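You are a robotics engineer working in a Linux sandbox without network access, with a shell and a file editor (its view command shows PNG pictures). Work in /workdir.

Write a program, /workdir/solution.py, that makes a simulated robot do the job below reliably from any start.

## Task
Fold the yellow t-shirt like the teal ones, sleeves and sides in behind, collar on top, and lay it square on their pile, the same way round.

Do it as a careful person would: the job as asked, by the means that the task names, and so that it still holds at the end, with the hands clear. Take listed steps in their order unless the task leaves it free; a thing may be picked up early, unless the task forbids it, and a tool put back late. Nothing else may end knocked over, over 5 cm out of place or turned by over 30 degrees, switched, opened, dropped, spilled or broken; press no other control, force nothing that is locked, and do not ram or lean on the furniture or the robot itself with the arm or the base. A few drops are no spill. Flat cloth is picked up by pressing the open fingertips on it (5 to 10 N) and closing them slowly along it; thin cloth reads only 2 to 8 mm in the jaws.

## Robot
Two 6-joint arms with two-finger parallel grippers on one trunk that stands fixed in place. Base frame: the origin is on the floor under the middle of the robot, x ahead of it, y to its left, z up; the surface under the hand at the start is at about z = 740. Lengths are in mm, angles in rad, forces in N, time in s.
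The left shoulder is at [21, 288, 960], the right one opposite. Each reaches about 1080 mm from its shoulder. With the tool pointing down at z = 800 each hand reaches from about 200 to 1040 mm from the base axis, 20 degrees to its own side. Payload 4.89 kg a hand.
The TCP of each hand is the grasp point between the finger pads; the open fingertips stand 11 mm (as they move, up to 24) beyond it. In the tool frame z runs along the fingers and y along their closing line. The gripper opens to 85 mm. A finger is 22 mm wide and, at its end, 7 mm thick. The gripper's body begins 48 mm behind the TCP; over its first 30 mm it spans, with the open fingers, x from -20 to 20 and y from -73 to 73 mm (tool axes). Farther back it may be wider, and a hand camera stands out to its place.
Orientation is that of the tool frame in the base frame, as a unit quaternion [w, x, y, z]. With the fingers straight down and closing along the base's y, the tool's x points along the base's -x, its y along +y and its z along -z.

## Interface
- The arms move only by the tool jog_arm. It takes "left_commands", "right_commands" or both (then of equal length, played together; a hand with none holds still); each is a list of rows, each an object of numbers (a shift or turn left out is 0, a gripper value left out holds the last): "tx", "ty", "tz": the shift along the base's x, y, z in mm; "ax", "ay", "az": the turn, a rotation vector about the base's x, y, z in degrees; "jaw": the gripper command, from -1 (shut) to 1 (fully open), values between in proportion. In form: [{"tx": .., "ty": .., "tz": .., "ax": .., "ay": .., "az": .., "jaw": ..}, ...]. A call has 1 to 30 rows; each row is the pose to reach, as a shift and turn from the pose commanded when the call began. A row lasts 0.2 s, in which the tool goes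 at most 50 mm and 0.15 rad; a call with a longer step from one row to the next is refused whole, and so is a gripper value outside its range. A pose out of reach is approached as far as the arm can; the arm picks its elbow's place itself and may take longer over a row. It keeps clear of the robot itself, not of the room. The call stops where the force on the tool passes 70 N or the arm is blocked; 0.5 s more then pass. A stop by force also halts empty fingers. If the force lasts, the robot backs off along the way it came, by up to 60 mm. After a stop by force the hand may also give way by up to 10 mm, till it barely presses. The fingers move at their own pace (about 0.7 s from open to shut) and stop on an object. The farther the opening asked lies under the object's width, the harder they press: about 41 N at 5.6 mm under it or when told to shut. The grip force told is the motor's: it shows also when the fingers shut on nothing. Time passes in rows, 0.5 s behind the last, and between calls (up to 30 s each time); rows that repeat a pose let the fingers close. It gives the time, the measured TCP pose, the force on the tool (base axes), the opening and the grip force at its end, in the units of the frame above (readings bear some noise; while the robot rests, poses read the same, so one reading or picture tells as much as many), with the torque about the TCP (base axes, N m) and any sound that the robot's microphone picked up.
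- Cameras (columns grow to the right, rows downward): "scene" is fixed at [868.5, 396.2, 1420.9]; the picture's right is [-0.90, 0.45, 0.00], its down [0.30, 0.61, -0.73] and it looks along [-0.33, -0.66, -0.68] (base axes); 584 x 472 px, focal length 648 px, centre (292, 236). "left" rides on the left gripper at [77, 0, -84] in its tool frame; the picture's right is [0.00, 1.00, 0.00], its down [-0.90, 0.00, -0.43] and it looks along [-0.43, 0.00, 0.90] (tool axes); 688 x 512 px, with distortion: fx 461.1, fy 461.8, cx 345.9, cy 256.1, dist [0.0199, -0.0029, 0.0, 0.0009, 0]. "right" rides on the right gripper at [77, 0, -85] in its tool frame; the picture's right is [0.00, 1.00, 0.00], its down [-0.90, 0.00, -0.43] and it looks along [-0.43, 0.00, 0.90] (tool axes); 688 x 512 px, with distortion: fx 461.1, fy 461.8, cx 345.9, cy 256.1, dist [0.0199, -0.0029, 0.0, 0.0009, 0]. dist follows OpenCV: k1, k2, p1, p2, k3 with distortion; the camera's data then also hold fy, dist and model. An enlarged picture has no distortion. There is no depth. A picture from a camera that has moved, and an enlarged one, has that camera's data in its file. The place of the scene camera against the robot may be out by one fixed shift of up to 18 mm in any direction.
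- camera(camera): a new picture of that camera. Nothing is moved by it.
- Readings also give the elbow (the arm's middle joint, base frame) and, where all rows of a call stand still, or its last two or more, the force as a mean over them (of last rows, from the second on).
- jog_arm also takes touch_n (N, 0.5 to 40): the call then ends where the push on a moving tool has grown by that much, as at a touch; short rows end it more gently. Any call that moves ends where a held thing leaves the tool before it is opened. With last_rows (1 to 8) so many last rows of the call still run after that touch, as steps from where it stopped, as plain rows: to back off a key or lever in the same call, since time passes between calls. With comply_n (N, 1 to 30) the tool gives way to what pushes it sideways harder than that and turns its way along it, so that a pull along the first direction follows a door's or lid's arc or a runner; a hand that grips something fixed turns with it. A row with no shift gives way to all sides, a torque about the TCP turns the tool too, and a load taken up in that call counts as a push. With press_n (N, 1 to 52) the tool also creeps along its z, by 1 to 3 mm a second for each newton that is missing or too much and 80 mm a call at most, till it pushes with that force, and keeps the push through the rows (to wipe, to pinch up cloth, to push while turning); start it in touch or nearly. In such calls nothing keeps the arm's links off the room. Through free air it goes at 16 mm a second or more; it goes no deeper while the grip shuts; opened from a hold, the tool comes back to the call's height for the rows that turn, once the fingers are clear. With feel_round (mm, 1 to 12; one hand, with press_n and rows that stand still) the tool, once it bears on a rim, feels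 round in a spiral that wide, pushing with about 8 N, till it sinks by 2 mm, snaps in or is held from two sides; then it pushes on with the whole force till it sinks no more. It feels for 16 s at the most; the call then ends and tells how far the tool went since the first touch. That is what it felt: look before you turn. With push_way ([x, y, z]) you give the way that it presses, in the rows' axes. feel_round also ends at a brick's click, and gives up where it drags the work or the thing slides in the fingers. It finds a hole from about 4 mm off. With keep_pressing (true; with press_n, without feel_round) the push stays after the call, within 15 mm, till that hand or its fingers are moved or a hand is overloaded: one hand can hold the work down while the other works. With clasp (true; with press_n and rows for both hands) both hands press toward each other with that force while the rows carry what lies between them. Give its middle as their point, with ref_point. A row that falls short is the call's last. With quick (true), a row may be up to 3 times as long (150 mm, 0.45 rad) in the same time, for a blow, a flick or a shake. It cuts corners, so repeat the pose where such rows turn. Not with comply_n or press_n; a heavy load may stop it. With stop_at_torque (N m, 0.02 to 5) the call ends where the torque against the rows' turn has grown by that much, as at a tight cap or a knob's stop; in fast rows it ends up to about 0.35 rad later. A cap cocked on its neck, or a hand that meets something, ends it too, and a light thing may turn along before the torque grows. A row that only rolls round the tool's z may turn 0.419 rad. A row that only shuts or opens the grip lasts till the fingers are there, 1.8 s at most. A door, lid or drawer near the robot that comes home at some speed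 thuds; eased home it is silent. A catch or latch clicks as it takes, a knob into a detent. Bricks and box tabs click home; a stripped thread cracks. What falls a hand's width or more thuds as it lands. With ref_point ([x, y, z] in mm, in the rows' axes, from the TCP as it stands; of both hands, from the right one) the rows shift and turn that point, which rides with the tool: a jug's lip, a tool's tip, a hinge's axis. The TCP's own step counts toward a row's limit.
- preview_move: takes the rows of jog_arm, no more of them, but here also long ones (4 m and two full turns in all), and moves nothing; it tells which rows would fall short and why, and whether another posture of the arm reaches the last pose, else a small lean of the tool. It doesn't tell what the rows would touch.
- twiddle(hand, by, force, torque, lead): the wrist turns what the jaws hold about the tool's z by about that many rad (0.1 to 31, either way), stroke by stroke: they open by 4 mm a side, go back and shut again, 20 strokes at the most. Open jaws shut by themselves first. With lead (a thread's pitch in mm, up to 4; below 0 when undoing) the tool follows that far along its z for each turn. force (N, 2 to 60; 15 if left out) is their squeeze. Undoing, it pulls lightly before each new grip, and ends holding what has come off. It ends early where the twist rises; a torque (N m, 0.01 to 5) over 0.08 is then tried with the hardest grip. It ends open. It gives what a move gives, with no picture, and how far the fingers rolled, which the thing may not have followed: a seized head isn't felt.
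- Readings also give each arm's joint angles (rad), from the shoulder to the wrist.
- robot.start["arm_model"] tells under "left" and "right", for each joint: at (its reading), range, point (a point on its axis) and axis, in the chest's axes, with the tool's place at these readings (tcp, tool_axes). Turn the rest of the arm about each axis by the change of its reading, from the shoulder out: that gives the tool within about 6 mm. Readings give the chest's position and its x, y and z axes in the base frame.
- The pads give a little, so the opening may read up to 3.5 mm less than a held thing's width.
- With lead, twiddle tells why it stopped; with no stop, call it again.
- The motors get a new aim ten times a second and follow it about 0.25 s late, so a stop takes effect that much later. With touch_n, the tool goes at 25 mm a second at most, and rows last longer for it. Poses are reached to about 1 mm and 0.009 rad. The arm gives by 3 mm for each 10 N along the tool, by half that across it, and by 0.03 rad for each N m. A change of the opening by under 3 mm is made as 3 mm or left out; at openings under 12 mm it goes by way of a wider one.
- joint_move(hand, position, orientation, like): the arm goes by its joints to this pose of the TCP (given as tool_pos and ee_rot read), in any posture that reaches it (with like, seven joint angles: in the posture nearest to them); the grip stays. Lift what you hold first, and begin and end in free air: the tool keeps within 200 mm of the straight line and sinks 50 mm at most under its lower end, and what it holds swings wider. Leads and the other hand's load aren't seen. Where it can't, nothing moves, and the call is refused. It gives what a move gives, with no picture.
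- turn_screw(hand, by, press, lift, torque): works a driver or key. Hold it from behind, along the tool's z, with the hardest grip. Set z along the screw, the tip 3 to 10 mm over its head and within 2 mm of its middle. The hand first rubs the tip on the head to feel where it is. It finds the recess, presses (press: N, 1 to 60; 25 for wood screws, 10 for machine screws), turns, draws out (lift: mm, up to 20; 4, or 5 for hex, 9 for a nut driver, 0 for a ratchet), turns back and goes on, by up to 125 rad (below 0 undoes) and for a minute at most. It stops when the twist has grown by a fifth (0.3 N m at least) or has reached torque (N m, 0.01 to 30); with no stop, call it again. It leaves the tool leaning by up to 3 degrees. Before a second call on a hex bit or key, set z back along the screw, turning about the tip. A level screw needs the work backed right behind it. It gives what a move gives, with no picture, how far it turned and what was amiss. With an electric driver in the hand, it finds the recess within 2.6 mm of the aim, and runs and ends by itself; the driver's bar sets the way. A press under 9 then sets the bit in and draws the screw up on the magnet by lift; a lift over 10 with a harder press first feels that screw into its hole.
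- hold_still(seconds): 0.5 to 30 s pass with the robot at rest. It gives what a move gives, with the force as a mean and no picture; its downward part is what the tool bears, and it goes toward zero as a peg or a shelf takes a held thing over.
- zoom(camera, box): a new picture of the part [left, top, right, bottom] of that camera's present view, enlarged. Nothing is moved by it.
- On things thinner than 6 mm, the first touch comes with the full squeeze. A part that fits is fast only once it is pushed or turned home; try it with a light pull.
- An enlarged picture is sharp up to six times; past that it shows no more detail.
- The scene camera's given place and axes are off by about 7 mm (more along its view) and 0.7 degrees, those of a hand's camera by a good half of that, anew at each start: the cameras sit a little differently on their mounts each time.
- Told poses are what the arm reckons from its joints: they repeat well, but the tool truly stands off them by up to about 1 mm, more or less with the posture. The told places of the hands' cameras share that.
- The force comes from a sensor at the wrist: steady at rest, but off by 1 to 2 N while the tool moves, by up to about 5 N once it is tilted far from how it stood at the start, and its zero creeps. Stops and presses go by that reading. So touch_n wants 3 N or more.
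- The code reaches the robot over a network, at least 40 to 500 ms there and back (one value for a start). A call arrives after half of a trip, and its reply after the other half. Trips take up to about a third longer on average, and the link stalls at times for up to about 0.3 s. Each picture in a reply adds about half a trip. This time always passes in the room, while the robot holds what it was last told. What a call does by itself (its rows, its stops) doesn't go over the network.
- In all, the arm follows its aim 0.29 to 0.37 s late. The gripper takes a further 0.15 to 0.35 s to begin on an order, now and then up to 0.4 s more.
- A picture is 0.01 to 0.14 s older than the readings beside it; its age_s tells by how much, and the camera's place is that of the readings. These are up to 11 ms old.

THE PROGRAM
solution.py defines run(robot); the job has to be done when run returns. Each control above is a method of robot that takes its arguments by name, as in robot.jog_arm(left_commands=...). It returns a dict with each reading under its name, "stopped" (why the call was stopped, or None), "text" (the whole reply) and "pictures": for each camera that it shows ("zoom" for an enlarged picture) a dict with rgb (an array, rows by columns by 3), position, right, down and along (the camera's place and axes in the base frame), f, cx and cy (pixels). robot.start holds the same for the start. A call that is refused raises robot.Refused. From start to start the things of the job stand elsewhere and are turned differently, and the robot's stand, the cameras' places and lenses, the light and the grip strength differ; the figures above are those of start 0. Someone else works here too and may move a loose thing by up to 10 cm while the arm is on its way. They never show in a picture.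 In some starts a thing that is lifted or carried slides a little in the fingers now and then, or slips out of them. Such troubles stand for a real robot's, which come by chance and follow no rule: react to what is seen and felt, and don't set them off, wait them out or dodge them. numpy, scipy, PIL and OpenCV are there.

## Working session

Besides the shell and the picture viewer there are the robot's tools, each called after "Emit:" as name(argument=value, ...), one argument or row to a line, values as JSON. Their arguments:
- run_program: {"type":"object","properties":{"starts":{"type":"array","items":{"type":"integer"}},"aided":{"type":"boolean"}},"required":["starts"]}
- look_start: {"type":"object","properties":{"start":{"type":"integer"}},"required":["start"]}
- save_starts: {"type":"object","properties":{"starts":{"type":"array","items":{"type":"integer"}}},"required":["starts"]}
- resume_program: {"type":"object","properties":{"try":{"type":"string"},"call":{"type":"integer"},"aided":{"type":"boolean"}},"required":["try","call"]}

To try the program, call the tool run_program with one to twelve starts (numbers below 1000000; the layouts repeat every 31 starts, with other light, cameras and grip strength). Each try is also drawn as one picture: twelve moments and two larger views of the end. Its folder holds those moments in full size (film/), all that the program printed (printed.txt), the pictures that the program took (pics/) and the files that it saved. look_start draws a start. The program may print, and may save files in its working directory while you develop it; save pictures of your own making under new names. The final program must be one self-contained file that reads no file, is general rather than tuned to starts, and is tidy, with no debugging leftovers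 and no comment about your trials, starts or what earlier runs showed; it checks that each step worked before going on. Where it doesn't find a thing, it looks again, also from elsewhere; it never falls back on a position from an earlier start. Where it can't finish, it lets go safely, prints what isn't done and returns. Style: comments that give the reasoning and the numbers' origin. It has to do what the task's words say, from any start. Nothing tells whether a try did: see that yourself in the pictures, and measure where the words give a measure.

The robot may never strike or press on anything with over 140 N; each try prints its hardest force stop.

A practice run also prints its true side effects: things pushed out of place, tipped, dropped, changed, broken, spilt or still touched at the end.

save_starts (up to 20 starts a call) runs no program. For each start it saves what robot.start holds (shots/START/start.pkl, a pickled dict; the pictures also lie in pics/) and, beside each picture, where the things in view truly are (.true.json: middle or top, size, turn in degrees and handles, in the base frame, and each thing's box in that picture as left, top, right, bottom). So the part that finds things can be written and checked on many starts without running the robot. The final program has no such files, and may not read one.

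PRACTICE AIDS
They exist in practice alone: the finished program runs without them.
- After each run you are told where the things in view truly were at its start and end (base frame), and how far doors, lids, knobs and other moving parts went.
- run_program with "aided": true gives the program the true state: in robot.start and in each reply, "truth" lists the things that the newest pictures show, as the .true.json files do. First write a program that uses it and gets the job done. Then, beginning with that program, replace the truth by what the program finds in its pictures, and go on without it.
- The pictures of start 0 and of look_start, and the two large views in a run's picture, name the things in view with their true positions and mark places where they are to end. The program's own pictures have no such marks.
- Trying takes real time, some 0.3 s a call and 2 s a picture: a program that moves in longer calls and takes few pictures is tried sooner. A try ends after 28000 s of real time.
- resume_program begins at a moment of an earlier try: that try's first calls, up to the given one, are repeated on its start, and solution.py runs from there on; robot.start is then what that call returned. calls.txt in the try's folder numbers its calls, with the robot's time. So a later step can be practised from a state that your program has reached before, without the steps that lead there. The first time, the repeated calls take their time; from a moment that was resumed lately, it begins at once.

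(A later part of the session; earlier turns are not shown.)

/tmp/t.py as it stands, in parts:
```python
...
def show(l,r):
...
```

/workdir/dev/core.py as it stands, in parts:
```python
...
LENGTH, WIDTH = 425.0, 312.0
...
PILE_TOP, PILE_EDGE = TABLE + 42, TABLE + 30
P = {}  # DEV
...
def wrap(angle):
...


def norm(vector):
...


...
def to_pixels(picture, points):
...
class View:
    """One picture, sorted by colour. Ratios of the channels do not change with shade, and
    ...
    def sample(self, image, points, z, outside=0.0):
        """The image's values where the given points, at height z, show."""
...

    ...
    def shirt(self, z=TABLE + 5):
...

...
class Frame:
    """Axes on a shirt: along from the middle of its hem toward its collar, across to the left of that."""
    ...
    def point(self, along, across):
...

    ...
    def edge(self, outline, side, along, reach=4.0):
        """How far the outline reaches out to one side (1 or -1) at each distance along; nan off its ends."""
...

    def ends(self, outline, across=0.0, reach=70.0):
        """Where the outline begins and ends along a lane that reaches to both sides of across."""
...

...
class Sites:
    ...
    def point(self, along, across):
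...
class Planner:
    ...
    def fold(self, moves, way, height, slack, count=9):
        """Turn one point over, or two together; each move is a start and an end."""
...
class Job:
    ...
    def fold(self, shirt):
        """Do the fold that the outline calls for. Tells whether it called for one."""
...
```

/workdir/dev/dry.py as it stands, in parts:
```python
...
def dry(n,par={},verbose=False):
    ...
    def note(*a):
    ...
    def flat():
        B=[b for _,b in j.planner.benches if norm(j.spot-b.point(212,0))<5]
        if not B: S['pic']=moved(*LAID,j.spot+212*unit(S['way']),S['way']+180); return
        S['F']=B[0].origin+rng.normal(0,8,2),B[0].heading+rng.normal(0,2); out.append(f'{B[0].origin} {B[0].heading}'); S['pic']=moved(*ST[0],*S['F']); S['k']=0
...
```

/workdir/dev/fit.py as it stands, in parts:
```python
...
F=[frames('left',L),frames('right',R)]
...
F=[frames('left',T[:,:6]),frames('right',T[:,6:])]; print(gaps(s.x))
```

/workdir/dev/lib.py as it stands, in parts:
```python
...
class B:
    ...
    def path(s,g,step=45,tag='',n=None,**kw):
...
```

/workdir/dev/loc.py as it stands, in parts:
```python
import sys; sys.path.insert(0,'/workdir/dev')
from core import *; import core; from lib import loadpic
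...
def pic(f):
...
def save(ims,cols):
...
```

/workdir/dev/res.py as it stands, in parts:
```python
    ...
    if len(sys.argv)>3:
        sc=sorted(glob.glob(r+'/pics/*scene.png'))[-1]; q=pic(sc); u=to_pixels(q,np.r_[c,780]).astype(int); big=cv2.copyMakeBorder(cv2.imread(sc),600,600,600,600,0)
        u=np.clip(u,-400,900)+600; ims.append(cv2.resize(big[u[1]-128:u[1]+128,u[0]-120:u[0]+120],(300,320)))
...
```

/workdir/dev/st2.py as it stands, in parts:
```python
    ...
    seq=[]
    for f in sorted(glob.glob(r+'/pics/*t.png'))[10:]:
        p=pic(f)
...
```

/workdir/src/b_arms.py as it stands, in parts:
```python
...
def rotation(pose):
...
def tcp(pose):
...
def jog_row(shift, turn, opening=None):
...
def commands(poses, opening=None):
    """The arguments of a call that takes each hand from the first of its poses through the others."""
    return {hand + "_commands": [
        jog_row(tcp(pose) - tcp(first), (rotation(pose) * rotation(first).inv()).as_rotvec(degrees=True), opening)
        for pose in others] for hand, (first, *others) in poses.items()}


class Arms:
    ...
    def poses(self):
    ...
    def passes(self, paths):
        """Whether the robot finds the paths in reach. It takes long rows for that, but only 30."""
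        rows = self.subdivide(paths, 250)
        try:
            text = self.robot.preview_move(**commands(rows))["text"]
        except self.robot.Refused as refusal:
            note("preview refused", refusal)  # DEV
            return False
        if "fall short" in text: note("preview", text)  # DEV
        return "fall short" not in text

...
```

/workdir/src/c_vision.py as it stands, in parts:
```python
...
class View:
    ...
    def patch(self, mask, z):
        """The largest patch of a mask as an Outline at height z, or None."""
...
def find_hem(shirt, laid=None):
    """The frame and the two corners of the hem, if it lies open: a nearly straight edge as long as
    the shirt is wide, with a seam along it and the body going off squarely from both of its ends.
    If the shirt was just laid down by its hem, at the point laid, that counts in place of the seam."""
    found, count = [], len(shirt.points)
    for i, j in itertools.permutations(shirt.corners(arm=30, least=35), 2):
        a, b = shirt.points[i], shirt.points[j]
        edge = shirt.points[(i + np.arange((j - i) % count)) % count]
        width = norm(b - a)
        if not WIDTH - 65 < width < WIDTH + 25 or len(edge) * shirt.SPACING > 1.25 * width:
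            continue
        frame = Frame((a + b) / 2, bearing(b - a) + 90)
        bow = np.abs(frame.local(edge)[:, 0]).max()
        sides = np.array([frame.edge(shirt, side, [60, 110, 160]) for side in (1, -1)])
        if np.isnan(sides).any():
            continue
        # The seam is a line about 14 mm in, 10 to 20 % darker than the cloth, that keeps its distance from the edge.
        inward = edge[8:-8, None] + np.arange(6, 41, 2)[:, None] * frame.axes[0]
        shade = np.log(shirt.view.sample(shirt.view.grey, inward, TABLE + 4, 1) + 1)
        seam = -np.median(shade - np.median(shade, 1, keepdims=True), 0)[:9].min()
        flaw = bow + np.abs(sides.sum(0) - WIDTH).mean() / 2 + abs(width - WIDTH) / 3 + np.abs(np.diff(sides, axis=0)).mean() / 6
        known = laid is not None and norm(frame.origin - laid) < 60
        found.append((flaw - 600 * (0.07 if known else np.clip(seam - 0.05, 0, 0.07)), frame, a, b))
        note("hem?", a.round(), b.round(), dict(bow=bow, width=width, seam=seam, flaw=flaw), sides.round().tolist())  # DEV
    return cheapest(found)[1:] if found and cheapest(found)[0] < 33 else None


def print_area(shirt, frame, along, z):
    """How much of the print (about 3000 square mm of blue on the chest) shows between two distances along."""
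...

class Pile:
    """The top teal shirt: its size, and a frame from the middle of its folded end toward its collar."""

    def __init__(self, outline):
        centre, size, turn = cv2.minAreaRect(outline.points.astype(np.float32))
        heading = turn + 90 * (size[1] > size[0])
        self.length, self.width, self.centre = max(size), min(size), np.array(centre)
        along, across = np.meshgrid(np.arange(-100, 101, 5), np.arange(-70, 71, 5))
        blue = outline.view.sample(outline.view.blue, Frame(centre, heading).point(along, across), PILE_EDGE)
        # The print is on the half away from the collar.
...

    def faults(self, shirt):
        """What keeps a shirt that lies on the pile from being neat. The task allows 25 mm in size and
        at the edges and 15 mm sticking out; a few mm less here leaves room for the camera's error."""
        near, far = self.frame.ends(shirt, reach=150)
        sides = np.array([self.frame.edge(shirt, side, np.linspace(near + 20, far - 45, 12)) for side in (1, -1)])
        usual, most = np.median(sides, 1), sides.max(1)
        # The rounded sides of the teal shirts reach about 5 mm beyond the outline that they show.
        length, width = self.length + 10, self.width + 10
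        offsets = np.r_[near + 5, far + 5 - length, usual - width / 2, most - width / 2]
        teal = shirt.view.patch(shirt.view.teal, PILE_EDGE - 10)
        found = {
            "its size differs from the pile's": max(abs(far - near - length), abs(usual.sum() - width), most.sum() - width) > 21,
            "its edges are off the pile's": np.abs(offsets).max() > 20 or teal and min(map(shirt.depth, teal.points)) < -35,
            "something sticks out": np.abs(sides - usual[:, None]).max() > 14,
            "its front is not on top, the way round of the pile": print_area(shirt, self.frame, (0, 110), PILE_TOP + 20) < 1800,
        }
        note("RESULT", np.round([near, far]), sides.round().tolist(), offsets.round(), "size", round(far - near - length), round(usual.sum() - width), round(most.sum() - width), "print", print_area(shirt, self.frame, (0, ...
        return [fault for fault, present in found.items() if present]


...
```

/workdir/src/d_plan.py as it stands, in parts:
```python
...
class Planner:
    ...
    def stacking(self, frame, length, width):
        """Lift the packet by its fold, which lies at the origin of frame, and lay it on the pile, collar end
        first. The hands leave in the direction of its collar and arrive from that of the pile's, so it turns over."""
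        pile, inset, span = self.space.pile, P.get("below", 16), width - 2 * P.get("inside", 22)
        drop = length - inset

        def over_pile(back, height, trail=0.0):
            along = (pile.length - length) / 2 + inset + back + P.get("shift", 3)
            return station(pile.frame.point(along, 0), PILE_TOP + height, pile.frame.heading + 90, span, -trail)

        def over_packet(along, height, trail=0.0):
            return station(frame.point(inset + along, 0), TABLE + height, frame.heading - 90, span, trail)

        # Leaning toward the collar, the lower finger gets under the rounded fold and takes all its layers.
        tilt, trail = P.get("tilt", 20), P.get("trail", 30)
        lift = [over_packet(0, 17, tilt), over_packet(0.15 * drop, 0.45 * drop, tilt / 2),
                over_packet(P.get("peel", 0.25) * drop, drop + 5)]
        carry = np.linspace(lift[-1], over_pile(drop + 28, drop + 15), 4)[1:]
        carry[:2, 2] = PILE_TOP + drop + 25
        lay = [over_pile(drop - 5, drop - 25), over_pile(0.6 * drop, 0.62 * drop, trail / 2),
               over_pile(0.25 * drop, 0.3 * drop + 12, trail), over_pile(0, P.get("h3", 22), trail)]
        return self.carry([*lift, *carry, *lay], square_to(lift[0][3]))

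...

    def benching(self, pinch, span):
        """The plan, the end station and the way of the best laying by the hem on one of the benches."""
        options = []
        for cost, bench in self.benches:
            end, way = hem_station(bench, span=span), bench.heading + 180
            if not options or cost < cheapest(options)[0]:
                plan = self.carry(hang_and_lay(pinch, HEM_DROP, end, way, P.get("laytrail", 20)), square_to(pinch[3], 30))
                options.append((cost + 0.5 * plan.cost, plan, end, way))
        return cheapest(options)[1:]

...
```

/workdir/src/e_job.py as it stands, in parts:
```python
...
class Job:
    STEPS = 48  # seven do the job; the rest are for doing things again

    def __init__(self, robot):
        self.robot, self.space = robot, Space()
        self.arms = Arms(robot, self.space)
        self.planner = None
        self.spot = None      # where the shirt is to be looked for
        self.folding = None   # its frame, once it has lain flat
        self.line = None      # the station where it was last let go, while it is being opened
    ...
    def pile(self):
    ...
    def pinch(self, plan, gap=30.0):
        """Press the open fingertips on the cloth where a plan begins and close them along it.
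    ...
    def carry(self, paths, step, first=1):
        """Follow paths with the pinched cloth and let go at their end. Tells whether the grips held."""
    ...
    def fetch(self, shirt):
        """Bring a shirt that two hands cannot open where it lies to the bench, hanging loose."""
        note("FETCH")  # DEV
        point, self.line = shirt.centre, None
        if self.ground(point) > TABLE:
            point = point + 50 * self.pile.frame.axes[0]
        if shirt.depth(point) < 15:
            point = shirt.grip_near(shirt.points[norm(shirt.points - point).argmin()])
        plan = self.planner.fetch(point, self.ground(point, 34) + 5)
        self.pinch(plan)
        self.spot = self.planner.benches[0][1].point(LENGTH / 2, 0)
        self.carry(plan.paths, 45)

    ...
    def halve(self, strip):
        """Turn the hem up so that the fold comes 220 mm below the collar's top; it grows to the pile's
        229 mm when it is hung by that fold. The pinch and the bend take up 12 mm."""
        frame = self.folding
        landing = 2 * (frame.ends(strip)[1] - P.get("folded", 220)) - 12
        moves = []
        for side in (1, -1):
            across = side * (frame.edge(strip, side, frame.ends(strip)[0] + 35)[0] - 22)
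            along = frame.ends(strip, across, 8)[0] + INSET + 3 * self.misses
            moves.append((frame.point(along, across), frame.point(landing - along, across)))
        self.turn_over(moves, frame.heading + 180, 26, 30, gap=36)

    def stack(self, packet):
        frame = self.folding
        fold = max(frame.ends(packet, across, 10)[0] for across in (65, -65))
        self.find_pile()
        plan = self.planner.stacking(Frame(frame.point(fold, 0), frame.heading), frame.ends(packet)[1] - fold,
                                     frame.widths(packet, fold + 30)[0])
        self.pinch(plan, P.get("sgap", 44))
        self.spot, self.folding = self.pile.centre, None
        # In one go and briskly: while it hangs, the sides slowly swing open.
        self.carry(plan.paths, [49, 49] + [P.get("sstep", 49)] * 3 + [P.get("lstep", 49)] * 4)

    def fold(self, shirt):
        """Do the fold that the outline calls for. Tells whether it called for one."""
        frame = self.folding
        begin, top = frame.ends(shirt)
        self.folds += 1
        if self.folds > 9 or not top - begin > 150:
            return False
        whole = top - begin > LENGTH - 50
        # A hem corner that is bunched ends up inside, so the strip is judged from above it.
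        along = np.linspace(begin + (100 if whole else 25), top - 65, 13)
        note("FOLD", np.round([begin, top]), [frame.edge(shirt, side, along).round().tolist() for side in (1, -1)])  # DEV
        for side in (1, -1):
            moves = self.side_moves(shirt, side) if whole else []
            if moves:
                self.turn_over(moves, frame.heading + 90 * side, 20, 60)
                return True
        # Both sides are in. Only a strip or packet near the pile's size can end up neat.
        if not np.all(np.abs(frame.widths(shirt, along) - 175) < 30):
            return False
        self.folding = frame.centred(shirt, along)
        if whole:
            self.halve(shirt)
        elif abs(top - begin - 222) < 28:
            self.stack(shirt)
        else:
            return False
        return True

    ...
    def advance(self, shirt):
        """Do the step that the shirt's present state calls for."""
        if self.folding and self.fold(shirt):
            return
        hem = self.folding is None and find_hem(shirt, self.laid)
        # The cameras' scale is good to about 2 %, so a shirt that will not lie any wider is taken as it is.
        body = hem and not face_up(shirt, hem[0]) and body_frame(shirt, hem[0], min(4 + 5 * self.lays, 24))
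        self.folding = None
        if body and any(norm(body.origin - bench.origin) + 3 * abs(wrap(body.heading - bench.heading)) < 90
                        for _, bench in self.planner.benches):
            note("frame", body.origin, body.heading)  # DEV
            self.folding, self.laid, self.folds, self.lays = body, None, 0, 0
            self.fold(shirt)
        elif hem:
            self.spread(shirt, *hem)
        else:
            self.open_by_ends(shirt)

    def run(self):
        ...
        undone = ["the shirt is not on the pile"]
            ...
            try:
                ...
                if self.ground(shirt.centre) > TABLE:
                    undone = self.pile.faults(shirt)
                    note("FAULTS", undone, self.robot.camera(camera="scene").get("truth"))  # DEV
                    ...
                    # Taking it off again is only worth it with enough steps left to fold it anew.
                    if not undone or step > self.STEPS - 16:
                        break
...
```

View /tmp/a.png

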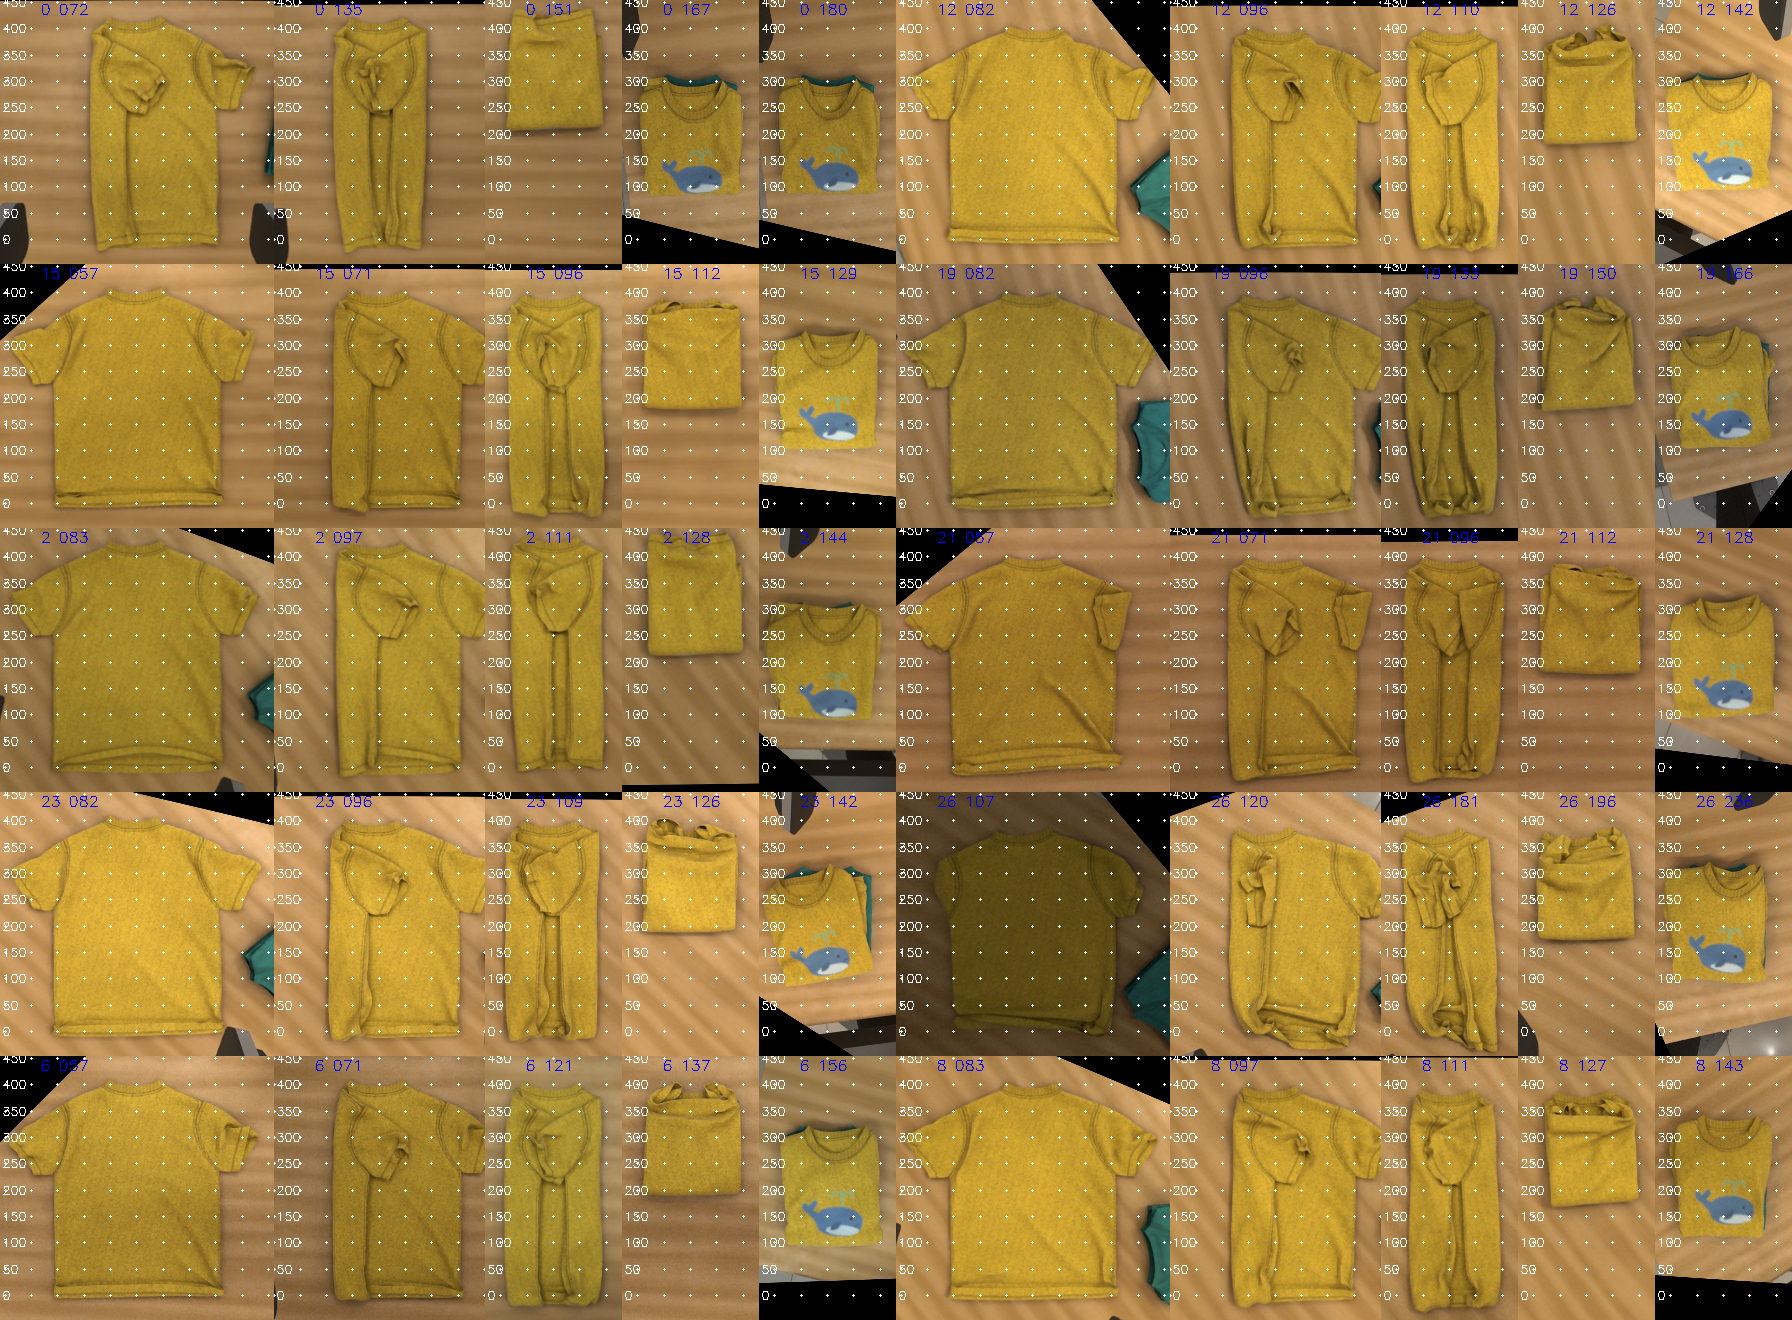

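```bash
cd /workdir; python - <<'E'
import glob,re,numpy as np,os
for r in sorted(glob.glob('runs/02[01]_start*')):
    L=open(r+'/log.txt').read().split('\n'); out=[]
    for l in L:
        if l.startswith('FOLD'):
            m=re.match(r'FOLD \[ *([-\d.]+) +([-\d.]+) *\] (.*)',l); b,t=float(m[1]),float(m[2]); e=np.array(eval(m[3].replace('nan','np.nan')))
            if t-b>370:
                if e.max(1).min()>140: out.append(f'| flat {b:.0f}..{t:.0f}')
                elif e.max()>140: out.append(f'one {e[0,1]:.0f},{e[0,-3]:.0f}/{e[1,1]:.0f}')
                else: out.append(f'strip {b:.0f}..{t:.0f} {e[0,1]:.0f},{e[0,-3]:.0f}/{e[1,1]:.0f},{e[1,-3]:.0f}'); top=t
            else: out.append(f'pack fold@{top-b:.0f} len {t-b:.0f} w{e.sum(0).mean():.0f}')
        if l.startswith('RESULT'):
            m=re.match(r'RESULT \[ *([-\d.]+) +([-\d.]+) *\] (\[\[.*?\]\])',l); e=np.array(eval(m[3])); b,t=float(m[1]),float(m[2])
            out.append(f'=> {b:.0f}..{t:.0f} len {t-b:.0f} w {e.sum(0)[1]:.0f}-{e.sum(0).max():.0f} mid {(e[0]-e[1])[1]/2:.0f},{(e[0]-e[1])[-2]/2:.0f}')
    print(os.path.basename(r)[1:].replace('_start',' '),*out)
E
grep -A8 FETCH runs/021_start0/log.txt | grep -v preview | cut -c1-200; grep -h "hem?" runs/021_start5/log.txt runs/021_start28/log.txt | sed 's/\.0,/,/g'| cut -c1-190
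```

```text
20 1 | flat 7..415 one 84,85/148 strip -18..411 75,80/79,78 pack fold@210 len 218 w163 => -7..213 len 220 w 161-189 mid -4,1
20 11 | flat -7..431 one 74,79/152 strip -15..421 70,74/96,95 pack fold@223 len 223 w174 => -0..236 len 236 w 174-223 mid -13,-2 => 1..238 len 237 w 173-222 mid -12,-2
20 12 | flat -10..404 one 85,85/149 strip -30..399 78,78/94,90 pack fold@208 len 228 w179 => -16..205 len 221 w 177-205 mid 0,-0
20 14 | flat -11..436 one 78,81/151 strip -26..427 72,80/100,99 pack fold@217 len 232 w187 => -13..211 len 224 w 178-197 mid -4,-2
20 19 | flat -11..394 one 76,95/153 strip -28..389 69,93/77,82
20 22 | flat -11..401 one 84,69/149 strip -24..396 78,68/92,88 pack fold@221 len 210 w171 => -7..228 len 235 w 167-198 mid 2,-2
20 26 | flat -6..396 one 94,87/159 strip -21..402 85,83/84,94
20 27 | flat -1..428 one 89,85/148 strip -16..425 78,81/84,81 pack fold@219 len 223 w170 => -17..206 len 223 w 164-205 mid 1,-2
20 28 | flat -9..425 one 37,80/164 one 37,79/162 strip -21..415 36,71/83,85
20 3 | flat -5..422 one 84,85/148 strip -23..418 76,81/90,84 pack fold@222 len 219 w172 => -1..224 len 225 w 170-184 mid -3,1
20 30 | flat -9..401 one 91,90/150 strip -28..395 83,87/83,84 pack fold@214 len 207 w173 => -3..218 len 221 w 171-187 mid -2,8
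20 5 | flat 1..405 one 61,75/147
21 0 | flat -9..430 one 87,88/154 strip -23..423 83,88/84,88 pack fold@214 len 230 w180 => -16..209 len 225 w 179-194 mid -0,2 => -13..209 len 222 w 179-189 mid -0,0
21 12 | flat -7..404 one 79,84/152 strip -20..399 75,81/93,90 pack fold@216 len 225 w175 => -7..214 len 221 w 176-200 mid 2,8
21 15 | flat -7..409 one 91,87/153 strip -24..397 85,88/95,90 pack fold@217 len 211 w184 => -2..224 len 226 w 175-199 mid -0,4
21 19 | flat -10..401 one 77,90/150 strip -25..393 75,86/90,86 pack fold@212 len 212 w173 => 0..230 len 230 w 172-199 mid 1,6
21 2 | flat -10..431 one 81,82/153 strip -7..438 78,82/94,91 pack fold@224 len 232 w177 => -8..218 len 226 w 178-225 mid 2,4
21 21 | flat -11..401 one 90,90/152 strip -28..398 86,87/95,102 pack fold@219 len 207 w191 => -7..225 len 232 w 188-197 mid 1,3
21 23 | flat -9..409 one 97,94/152 strip -18..399 92,91/83,84 pack fold@209 len 215 w177 => -17..213 len 230 w 173-193 mid 2,23
21 26 | flat 2..388 one 85,85/159 strip -35..387 83,88/89,77 pack fold@212 len 212 w180 => -8..220 len 228 w 171-198 mid 4,7
21 28 | flat -14..404 one 70,62/149 strip -40..396 62,58/94,88
21 5 | flat -11..393 one 83,80/145 strip -23..393 75,78/90,87 pack fold@202 len 193 w169 | flat -1..406
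21 6 | flat -3..410 one 88,87/155 strip -19..404 93,92/91,90 pack fold@212 len 214 w182 => -10..217 len 227 w 181-185 mid -6,-2
21 8 | flat -8..403 one 85,80/149 strip -30..390 78,75/96,87 pack fold@219 len 217 w168 => 2..233 len 231 w 160-193 mid 2,2
FETCH
plan 32 6 {'right': [[673, 202, 787, 45, 0, 0], [800, -260, 758, 45, 0, 0]]}
   jog 262.5 l [ 489  601 1030   20    0    0] F[-0.1, -0.2, 0.1] w29.6 r [673 203 832  45   0   0] F[-0.5, 0.4, -0.6] w30.0 
   jog 264.8 r [673 202 794  45   0   0] F[0.4, -0.3, 0.3] w30.4 
   jog 267.6 r [673 203 785  46   0   0] F[-1.3, 1.1, 6.8] w1.2 
SETBACK a pinch took no cloth
   jog 268.6 r [673 203 785  46   0   0] F[-1.7, 1.5, 7.0] w1.2 
   jog 271.1 r [673 203 786  46   0   0] F[0.8, -1.4, 1.7] w20.7 
way 0 2
hem? [ 646. -544.] [ 671. -258.] {'bow': (28.30), 'width': (287.05), 'seam': (0.03), 'flaw': (49.38)} [[144, 136, 130.0], [151, 157, 161.0]]
hem? [ 671. -258.] [ 373. -210.] {'bow': (5.62), 'width': (301.03), 'seam': (0.18), 'flaw': (11.84)} [[159, 162, 160.0], [154, 155, 155.0]]
hem? [ 373. -210.] [ 248. -455.] {'bow': (61.01), 'width': (275.50), 'seam': (0.02), 'flaw': (85.56)} [[161, 179, 195.0], [137, 128, 114.0]]
hem? [ 595. -357.] [ 885. -297.] {'bow': (30.23), 'width': (295.77), 'seam': (0.03), 'flaw': (76.93)} [[198, 241, 272.0], [129, 101, 124.0]]
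hem? [ 885. -297.] [858.  -2.] {'bow': (64.26), 'width': (297.10), 'seam': (0.00), 'flaw': (97.58)} [[165, 184, 193.0], [171, 187, 200.0]]
hem? [858.  -2.] [545.  48.] {'bow': (11.13), 'width': (316.24), 'seam': (0.14), 'flaw': (14.93)} [[153, 152, 150.0], [159, 158, 157.0]]
hem? [545.  48.] [ 446. -239.] {'bow': (41.44), 'width': (303.23), 'seam': (0.04), 'flaw': (75.35)} [[173, 182, 191.0], [176, 188, 204.0]]
hem? [ 446. -239.] [ 681. -370.] {'bow': (30.88), 'width': (269.09), 'seam': (0.02), 'flaw': (90.95)} [[147, 117, 138.0], [196, 234, 276.0]]
hem? [ 706. -546.] [ 526. -314.] {'bow': (62.25), 'width': (293.27), 'seam': (-0.00), 'flaw': (124.69)} [[134, 70, -17.0], [232, 228, 226.0]]
hem? [ 688. -422.] [ 451. -262.] {'bow': (30.44), 'width': (285.57), 'seam': (0.00), 'flaw': (75.13)} [[205, 227, 163.0], [158, 171, 185.0]]
hem? [ 526. -314.] [ 227. -454.] {'bow': (79.53), 'width': (329.69), 'seam': (0.08), 'flaw': (142.81)} [[193, 206, 261.0], [98, 38, -23.0]]
hem? [ 451. -262.] [ 227. -454.] {'bow': (5.52), 'width': (295.48), 'seam': (0.16), 'flaw': (61.05)} [[150, 175, 180.0], [110, 74, 39.0]]
hem? [ 227. -454.] [ 475. -520.] {'bow': (4.73), 'width': (256.55), 'seam': (0.01), 'flaw': (110.62)} [[86, 52, 16.0], [347, 340, 223.0]]
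hem? [ 672. -408.] [ 424. -232.] {'bow': (28.40), 'width': (304.07), 'seam': (-0.00), 'flaw': (59.10)} [[203, 215, 159.0], [163, 175, 162.0]]
hem? [ 424. -232.] [ 326. -463.] {'bow': (54.44), 'width': (251.27), 'seam': (0.06), 'flaw': (134.67)} [[104, 106, 86.0], [112, 104, 72.0]]
hem? [ 677. -534.] [ 434. -337.] {'bow': (93.12), 'width': (312.00), 'seam': (0.01), 'flaw': (192.07)} [[64, -53, -128.0], [183, 294, 270.0]]
hem? [ 264. -484.] [ 579. -546.] {'bow': (29.43), 'width': (320.85), 'seam': (0.01), 'flaw': (96.14)} [[194, 216, 180.0], [239, 235, 220.0]]
hem? [ 660. -564.] [ 621. -263.] {'bow': (40.48), 'width': (303.44), 'seam': (0.01), 'flaw': (82.19)} [[132, 86, 79.0], [213, 249, 266.0]]
hem? [ 673. -348.] [ 418. -164.] {'bow': (42.17), 'width': (314.21), 'seam': (0.00), 'flaw': (81.46)} [[198, 235, 240.0], [148, 116, 142.0]]
hem? [ 418. -164.] [ 228. -347.] {'bow': (62.07), 'width': (263.27), 'seam': (0.00), 'flaw': (109.55)} [[176, 194, 202.0], [171, 194, 176.0]]
hem? [ 700. -530.] [ 629. -260.] {'bow': (65.62), 'width': (279.34), 'seam': (0.00), 'flaw': (95.92)} [[134, 116, 96.0], [180, 209, 228.0]]
hem? [ 629. -260.] [ 347. -208.] {'bow': (14.86), 'width': (287.54), 'seam': (0.14), 'flaw': (29.68)} [[155, 157, 162.0], [144, 144, 147.0]]
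hem? [ 347. -208.] [ 217. -459.] {'bow': (54.85), 'width': (282.34), 'seam': (0.00), 'flaw': (81.25)} [[171, 189, 204.0], [127, 117, 102.0]]
hem? [863. -74.] [577.  15.] {'bow': (6.48), 'width': (299.44), 'seam': (0.02), 'flaw': (12.14)} [[160, 156, 152.0], [152, 156, 157.0]]
hem? [577.  15.] [ 438. -287.] {'bow': (19.02), 'width': (332.69), 'seam': (0.03), 'flaw': (64.40)} [[175, 179, 184.0], [189, 205, 212.0]]
hem? [ 725. -483.] [ 708. -212.] {'bow': (38.84), 'width': (271.56), 'seam': (0.00), 'flaw': (80.80)} [[131, 115, 71.0], [157, 172, 184.0]]
hem? [ 708. -212.] [ 408. -155.] {'bow': (7.55), 'width': (305.36), 'seam': (0.13), 'flaw': (12.39)} [[159, 161, 162.0], [155, 155, 155.0]]
hem? [ 408. -155.] [ 274. -387.] {'bow': (65.32), 'width': (267.91), 'seam': (0.02), 'flaw': (92.54)} [[159, 179, 198.0], [149, 123, 106.0]]
hem? [ 444. -523.] [ 737. -394.] {'bow': (57.71), 'width': (319.44), 'seam': (0.01), 'flaw': (97.37)} [[169, 185, 196.0], [187, 198, 209.0]]
hem? [ 737. -394.] [685. -85.] {'bow': (11.48), 'width': (312.55), 'seam': (0.02), 'flaw': (13.52)} [[157, 155, 154.0], [157, 159, 162.0]]
hem? [685. -85.] [377. -54.] {'bow': (52.83), 'width': (309.40), 'seam': (0.01), 'flaw': (89.53)} [[179, 194, 209.0], [179, 190, 195.0]]
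hem? [ 306. -260.] [ 444. -523.] {'bow': (24.96), 'width': (296.73), 'seam': (0.02), 'flaw': (86.29)} [[216, 265, 297.0], [137, 100, 117.0]]
hem? [ 725. -476.] [ 550. -257.] {'bow': (16.08), 'width': (280.60), 'seam': (0.01), 'flaw': (95.49)} [[105, 40, -44.0], [140, 218, 225.0]]
hem? [ 400. -433.] [ 674. -474.] {'bow': (31.13), 'width': (277.00), 'seam': (0.01), 'flaw': (80.42)} [[233, 230, 221.0], [124, 120, 130.0]]
hem? [ 402. -128.] [ 309. -425.] {'bow': (22.32), 'width': (311.49), 'seam': (0.03), 'flaw': (43.36)} [[191, 196, 201.0], [147, 103, 104.0]]
hem? [ 683. -520.] [ 597. -257.] {'bow': (38.09), 'width': (276.87), 'seam': (0.06), 'flaw': (95.92)} [[94, 61, 28.0], [211, 209, 204.0]]
hem? [ 710. -486.] [ 597. -257.] {'bow': (7.58), 'width': (255.54), 'seam': (0.06), 'flaw': (66.40)} [[125, 78, 34.0], [210, 214, 216.0]]
hem? [ 710. -486.] [ 531. -204.] {'bow': (28.73), 'width': (333.91), 'seam': (0.04), 'flaw': (70.97)} [[156, 100, 45.0], [183, 191, 195.0]]
hem? [ 597. -257.] [ 334. -283.] {'bow': (59.44), 'width': (264.49), 'seam': (0.00), 'flaw': (107.66)} [[163, 183, 198.0], [192, 227, 113.0]]
hem? [ 401. -446.] [ 686. -484.] {'bow': (30.51), 'width': (287.66), 'seam': (0.15), 'flaw': (72.72)} [[229, 230, 225.0], [124, 116, 103.0]]
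hem? [ 686. -484.] [ 642. -167.] {'bow': (35.15), 'width': (320.14), 'seam': (0.00), 'flaw': (78.04)} [[146, 128, 110.0], [221, 235, 234.0]]
hem? [ 405. -150.] [ 314. -439.] {'bow': (25.64), 'width': (303.31), 'seam': (0.06), 'flaw': (60.73)} [[210, 228, 236.0], [140, 99, 105.0]]
hem? [ 726. -485.] [ 654. -177.] {'bow': (68.06), 'width': (317.00), 'seam': (0.03), 'flaw': (95.96)} [[140, 121, 105.0], [198, 213, 225.0]]
hem? [ 654. -177.] [ 362. -135.] {'bow': (15.20), 'width': (295.41), 'seam': (0.12), 'flaw': (24.03)} [[155, 157, 160.0], [150, 150, 154.0]]
hem? [ 362. -135.] [ 270. -378.] {'bow': (35.75), 'width': (260.02), 'seam': (0.05), 'flaw': (60.51)} [[146, 160, 177.0], [152, 145, 134.0]]
hem? [ 362. -135.] [ 280. -414.] {'bow': (19.95), 'width': (291.28), 'seam': (0.04), 'flaw': (38.90)} [[156, 166, 179.0], [137, 134, 126.0]]
hem? [ 717. -498.] [ 655. -258.] {'bow': (35.55), 'width': (247.61), 'seam': (0.01), 'flaw': (95.39)} [[98, 70, 41.0], [242, 251, 258.0]]
hem? [ 653. -164.] [ 343. -219.] {'bow': (35.32), 'width': (315.54), 'seam': (0.05), 'flaw': (80.77)} [[155, 111, 123.0], [208, 244, 255.0]]
hem? [ 433. -167.] [ 285. -430.] {'bow': (53.97), 'width': (301.59), 'seam': (0.03), 'flaw': (86.75)} [[191, 224, 247.0], [95, 80, 67.0]]
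hem? [ 722. -499.] [ 716. -223.] {'bow': (37.97), 'width': (276.91), 'seam': (0.02), 'flaw': (62.72)} [[132, 126, 112.0], [171, 188, 203.0]]
hem? [ 716. -223.] [ 433. -123.] {'bow': (9.95), 'width': (300.12), 'seam': (0.11), 'flaw': (19.34)} [[163, 169, 177.0], [147, 143, 140.0]]
hem? [ 433. -123.] [ 331. -348.] {'bow': (35.11), 'width': (247.43), 'seam': (0.01), 'flaw': (64.55)} [[130, 137, 144.0], [184, 176, 161.0]]
hem? [ 433. -123.] [ 281. -379.] {'bow': (61.18), 'width': (298.49), 'seam': (0.01), 'flaw': (75.21)} [[163, 175, 188.0], [162, 147, 129.0]]
```

```bash
cd /workdir; cat > /tmp/col.py <<'E'
import sys,glob,re,os; sys.path.insert(0,'/workdir/dev')
from loc import *; from data import PILE
def find_collar(shirt, frame, top, z):
    t = np.radians(np.arange(-65, 66, 5))
    along, across = np.meshgrid(np.arange(top - 95, top - 35, 2), np.arange(-50, 51, 2), indexing="ij")
    def shade(grow):
        curve = frame.point(along[..., None] + 62 - (62 + grow) * np.cos(t), across[..., None] + (60 + grow) * np.sin(t))
        return np.log(shirt.view.sample(shirt.view.grey, curve, z, 1) + 1)
    dark = np.minimum(shade(6) - shade(0), 0.2).mean(-1)
    k = np.unravel_index(dark.argmax(), dark.shape)
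    return along[k], across[k], dark[k]
ims=[]
for r in sorted(glob.glob('/workdir/runs/02[01]_start*')+glob.glob('/workdir/runs/016_start*')):
    n=int(r.split('start')[-1].split('_')[0]); x,y,a=PILE[n%31]; c=np.array([x,y]); F=Frame(c,a+90)
    fs=[f for f in sorted(glob.glob(r+'/pics/*t.png')) if pic(f)['position'][2]>1100]
    if not fs: continue
    p=pic(fs[-1]); sh=View(p).shirt(794)
    if not sh or norm(sh.centre-c)>60: continue
    top=F.ends(sh,reach=150)[1]; al,ac,d=find_collar(sh,F,top,802)
    mid=(F.edge(sh,1,np.linspace(-90,70,9))-F.edge(sh,-1,np.linspace(-90,70,9)))/2
    S,V=np.meshgrid(np.arange(140,-130,-1.25),np.arange(130,-130,-1.25),indexing='ij')
    uv=to_pixels(p,np.concatenate([F.point(S,V),np.full(S.shape+(1,),802.)],-1)).astype(np.float32)
    im=cv2.remap(p['rgb'],uv[...,0],uv[...,1],cv2.INTER_LINEAR)[:,:,::-1].copy()
    for t in np.radians(np.arange(-65,66,13)): cv2.circle(im,(int((130-ac-60*np.sin(t))/1.25),int((140-(al+62-62*np.cos(t)))/1.25)),1,(0,0,255),-1)
    cv2.putText(im,f'{os.path.basename(r)[1:3]}/{n} {ac-np.median(mid):.0f} d{top-al:.0f} {d:.2f}',(3,14),0,0.5,(255,0,0),1); ims.append(im)
save(ims,8)
E
python /tmp/col.py
```

```text
(no output)
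```

View /tmp/a.png

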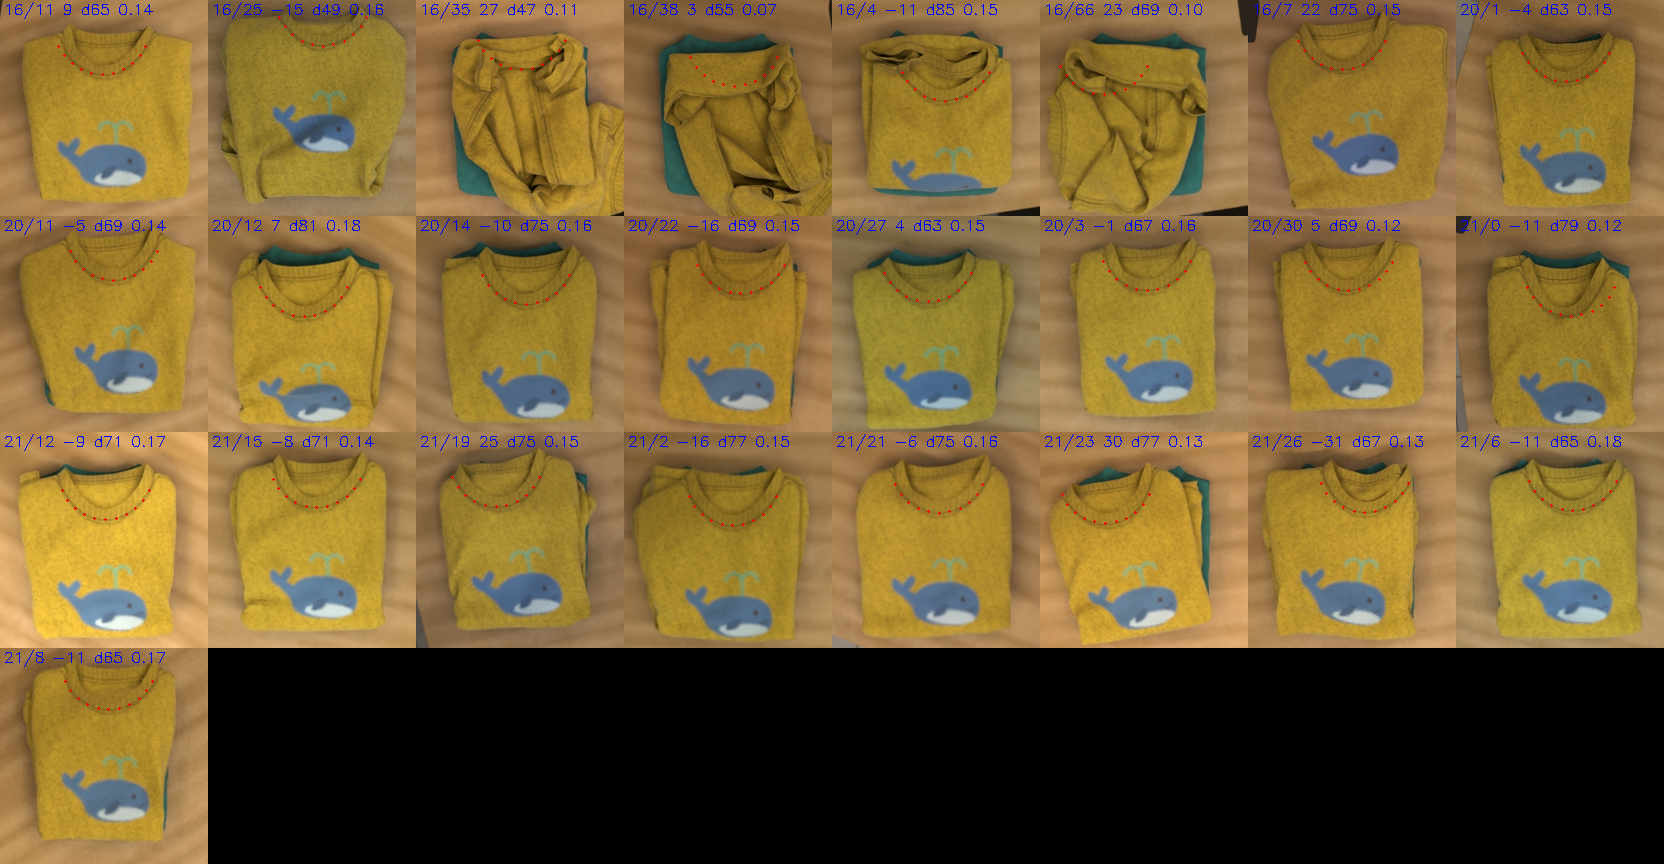

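```bash
cd /workdir; cp -r src src_old021; python - <<'E'
def sub(f,a,b):
    s=open(f).read(); assert s.count(a)==1,(f,a,s.count(a)); open(f,'w').write(s.replace(a,b))
sub('src/b_arms.py','''    return {hand + "_commands": [
        jog_row(tcp(pose) - tcp(first), (rotation(pose) * rotation(first).inv()).as_rotvec(degrees=True), opening)
        for pose in others] for hand, (first, *others) in poses.items()}
''','''    arguments = {}
    for hand, (first, *others) in poses.items():
        rows, turn = [], np.zeros(3)
        for pose in others:
            # Past half a turn, a rotation is given the long way round, so that the rows run on without a jump.
            short = (rotation(pose) * rotation(first).inv()).as_rotvec(degrees=True)
            long = short * (1 - 360 / norm(short)) if norm(short) > 1 else short
            turn = short if norm(short - turn) < norm(long - turn) else long
            rows.append(jog_row(tcp(pose) - tcp(first), turn, opening))
        arguments[hand + "_commands"] = rows
    return arguments
''')
sub('src/b_arms.py','''note("preview", text)''','''note("preview", text[:150])''')
sub('src/c_vision.py','''        found.append((flaw - 600 * (0.07 if known else np.clip(seam - 0.05, 0, 0.07)), frame, a, b))''',
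'''        found.append((flaw - (42 if known else 300 * np.clip(seam - 0.05, 0, 0.07)), frame, a, b))''')
sub('src/c_vision.py','''class Pile:
''','''def find_collar(shirt, frame, z):
    """Where across the frame the collar shows on a folded shirt, or None. Its front seam is a dark
    arc, 120 mm wide, whose lowest point lies 60 to 80 mm below the shirt's end."""
    end, angles = frame.ends(shirt, reach=150)[1], np.radians(np.arange(-65, 66, 5))
    along, across = np.mgrid[end - 30:end + 15:2, -50:51:2][..., None]
    seam, cloth = (np.log(1 + shirt.view.sample(shirt.view.grey, frame.point(
        along - radius * np.cos(angles), across + radius * np.sin(angles)), z)) for radius in (61, 67))
    darkness = np.minimum(cloth - seam, 0.2).mean(-1)
    return across.flat[darkness.argmax()] if darkness.max() > 0.09 else None


class Pile:
''')
s=open('src/c_vision.py').read()
a=s.index('    def faults(self, shirt):'); b=s.index('        note("RESULT"')
s=s[:a]+'''    def faults(self, shirt, spare):
        """What keeps a shirt that lies on the pile from being neat. The task allows 25 mm in size and
        at the edges and 15 mm sticking out; the share spare of that is left for the camera's error."""
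        limit, overhang = 25 * (1 - spare), 15 * (1 - spare / 2)
        near, far = self.frame.ends(shirt, reach=150)
        sides = np.array([self.frame.edge(shirt, side, np.linspace(near + 20, far - 45, 12)) for side in (1, -1)])
        usual, most = np.median(sides, 1), sides.max(1)
        # The rounded sides of the teal shirts reach about 5 mm beyond the outline that they show.
        length, width = self.length + 10, self.width + 10
        sizes = np.r_[far - near - length, usual.sum() - width, most.sum() - width]
        offsets = np.r_[near + 5, far + 5 - length, usual - width / 2, most - width / 2]
        teal = shirt.view.patch(shirt.view.teal, PILE_EDGE - 10)
        uncovered = teal is not None and min(map(shirt.depth, teal.points)) < -35
        collar = find_collar(shirt, self.frame, PILE_TOP + 20)
        found = {
            "its size differs from the pile's": np.abs(sizes).max() > limit,
            "its edges are off the pile's": np.abs(offsets).max() > limit or uncovered,
            "something sticks out": np.abs(sides - usual[:, None]).max() > overhang,
            "its collar is not in the middle": collar is None or abs(collar - (usual[0] - usual[1]) / 2) > limit,
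            "its front is not on top, the way round of the pile": print_area(shirt, self.frame, (0, 110), PILE_TOP + 20) < 1800,
        }
'''+s[b:]
s=s.replace('''"print", print_area''','''"collar", collar, "print", print_area''')
open('src/c_vision.py','w').write(s)

sub('src/d_plan.py','''        lay = [over_pile(drop - 5, drop - 25),''','''        # A short halt lets the packet stop swinging before its end touches down.
        lay = [carry[-1], carry[-1], over_pile(drop - 5, drop - 25),''')
sub('src/d_plan.py','''    def benching(self, pinch, span):''','''    def claim_bench(self, frame):
        """Whether a shirt in this frame lies on one of the benches. That bench then counts as dearer,
        so that another gets its turn if the folding has to be done again."""
        apart = [norm(frame.origin - bench.origin) + 3 * abs(wrap(frame.heading - bench.heading)) for _, bench in self.benches]
        if min(apart) > 90:
            return False
        cost, bench = self.benches.pop(np.argmin(apart))
        self.benches = sorted(self.benches + [(cost + 50, bench)], key=lambda entry: entry[0])
        return True

    def benching(self, pinch, span):''')
sub('src/e_job.py','''        if body and any(norm(body.origin - bench.origin) + 3 * abs(wrap(body.heading - bench.heading)) < 90
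                        for _, bench in self.planner.benches):
''','''        if body and self.planner.claim_bench(body):
''')
sub('src/e_job.py','''[49, 49] + [P.get("sstep", 49)] * 3 + [P.get("lstep", 49)] * 4)''','''[49, 49] + [P.get("sstep", 70)] * 3 + [P.get("lstep", 49)] * 6)''')
sub('src/e_job.py','''P.get("folded", 220)''','''P.get("folded", 224)''')
sub('src/e_job.py','''the fold comes 220 mm below''','''the fold comes 224 mm below''')
sub('src/e_job.py','''abs(top - begin - 222) < 28''','''abs(top - begin - 222) < 35''')
sub('src/e_job.py','''        self.pinch(plan)
        self.spot = self.planner.benches[0][1].point(LENGTH / 2, 0)''','''        self.pinch(plan, gap=48)
        self.spot = self.planner.benches[0][1].point(LENGTH / 2, 0)''')
sub('src/e_job.py','''    STEPS = 48  # seven do the job; the rest are for doing things again''','''    STEPS = 60  # seven do the job; the rest are for doing things again''')
sub('src/e_job.py','''undone = self.pile.faults(shirt)''','''undone = self.pile.faults(shirt, spare=0.15 if step < self.STEPS / 3 else 0)''')
sub('src/e_job.py','''step > self.STEPS - 16''','''step > self.STEPS * 2 / 3''')
sub('dev/dry.py',"B=[b for _,b in j.planner.benches","B=[b for _,b in j.planner.benches")
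E
sh dev/build.sh; cd /tmp; export OMP_NUM_THREADS=1; (python /workdir/dev/dry.py "[28,7]" "{}" > /tmp/d1.txt 2>&1 &); python /workdir/dev/dry.py "[4,5]" "{}" ; sleep 5; cat /tmp/d1.txt
cat > /workdir/dev/flt.py <<'E'
import sys,glob,re,os; sys.path.insert(0,'/workdir/dev')
from loc import *; from data import PILE
for g in sys.argv[1].split():
  for r in sorted(glob.glob('/workdir/runs/'+g)):
    n=int(r.split('start')[-1].split('_')[0]); x,y,a=PILE[n%31]; c=np.array([x,y]); pile=None
    for f in sorted(glob.glob(r+'/pics/*t.png'))[10:]:
        p=pic(f)
        if not 1100<p['position'][2]<1262: continue
        v=View(p); sh=v.shirt(794); t=v.pile()
        if t and t.whole and t.area>33000 and norm(t.centre-c)<60: pile=Pile(t)
        elif pile and sh and norm(sh.centre-c)<70: print(os.path.basename(r),os.path.basename(f),pile.faults(sh,0.15),'|',pile.faults(sh,0))
E
python /workdir/dev/flt.py "020* 021*"
```

```text
4 worst 8 robot s 144 cpu 48 [] [38, 39, 43, 44] 64/14 8/15 [ 720. -220.] 160.0 0/24 0/24 0/27 49/15
5 worst -3 robot s 153 cpu 43 [] [148, 166, 167, 189] 94/14 230/9 [720.  40.] 260.0 8/13 11/20 122/20 33/7
28 worst -2 robot s 153 cpu 46 [] [248, 261, 265, 269] 51/10 25/17 [ 740. -240.] 190.0 97/14 29/12 76/15 0/33
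7 worst 7 robot s 144 cpu 47 [] [32, 38, 38, 47] 51/10 32/12 [ 780. -180.] 170.0 0/24 0/24 5/12 51/32
020_start1 121_left.png [] | []
020_start11 091_left.png ["its size differs from the pile's", 'something sticks out'] | ["its size differs from the pile's", 'something sticks out']
020_start11 101_left.png ["its size differs from the pile's", 'something sticks out'] | ["its size differs from the pile's", 'something sticks out']
020_start12 112_right.png [] | []
020_start14 092_left.png [] | []
020_start22 091_left.png [] | []
020_start27 118_left.png [] | []
020_start3 157_left.png [] | []
020_start30 091_left.png [] | []
021_start0 167_left.png [] | []
021_start0 180_left.png [] | []
021_start12 142_right.png [] | []
021_start15 129_left.png [] | []
021_start19 166_right.png ['something sticks out'] | []
021_start2 144_left.png ["its size differs from the pile's", "its edges are off the pile's", 'something sticks out'] | ["its size differs from the pile's", 'something sticks out']
021_start21 128_left.png [] | []
021_start23 142_left.png ["its edges are off the pile's", 'something sticks out', 'its collar is not in the middle'] | ["its edges are off the pile's", 'something sticks out', 'its collar is not in the middle']
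021_start26 236_left.png ['its collar is not in the middle'] | ['its collar is not in the middle']
021_start6 156_left.png [] | []
021_start8 143_left.png [] | []
```

```bash
cd /workdir; ls runs/021_start6/film; python - <<'E'
import sys,glob,re,os; sys.path.insert(0,'/workdir/dev')
from loc import *; from data import PILE
ims=[]
for n in (0,6,8,12,15,19,21,26):
    r=f'/workdir/runs/021_start{n}'; x,y,a=PILE[n%31]
    sc=sorted(glob.glob(r+'/pics/*scene.png'))[-1]; q=pic(sc); u=to_pixels(q,np.r_[x,y,780]).astype(int); big=cv2.copyMakeBorder(cv2.imread(sc),600,600,600,600,0)
    u=np.clip(u,-400,900)+600; im=cv2.resize(big[u[1]-80:u[1]+80,u[0]-110:u[0]+110],(440,320),interpolation=cv2.INTER_CUBIC); cv2.putText(im,str(n),(3,14),0,0.5,(255,0,0),1); ims.append(im)
save(ims,4)
E
```

```text
00_0s.png
01_11s.png
02_58s.png
03_72s.png
04_94s.png
05_110s.png
06_137s.png
07_152s.png
08_180s.png
09_201s.png
10_242s.png
11_243s.png
```

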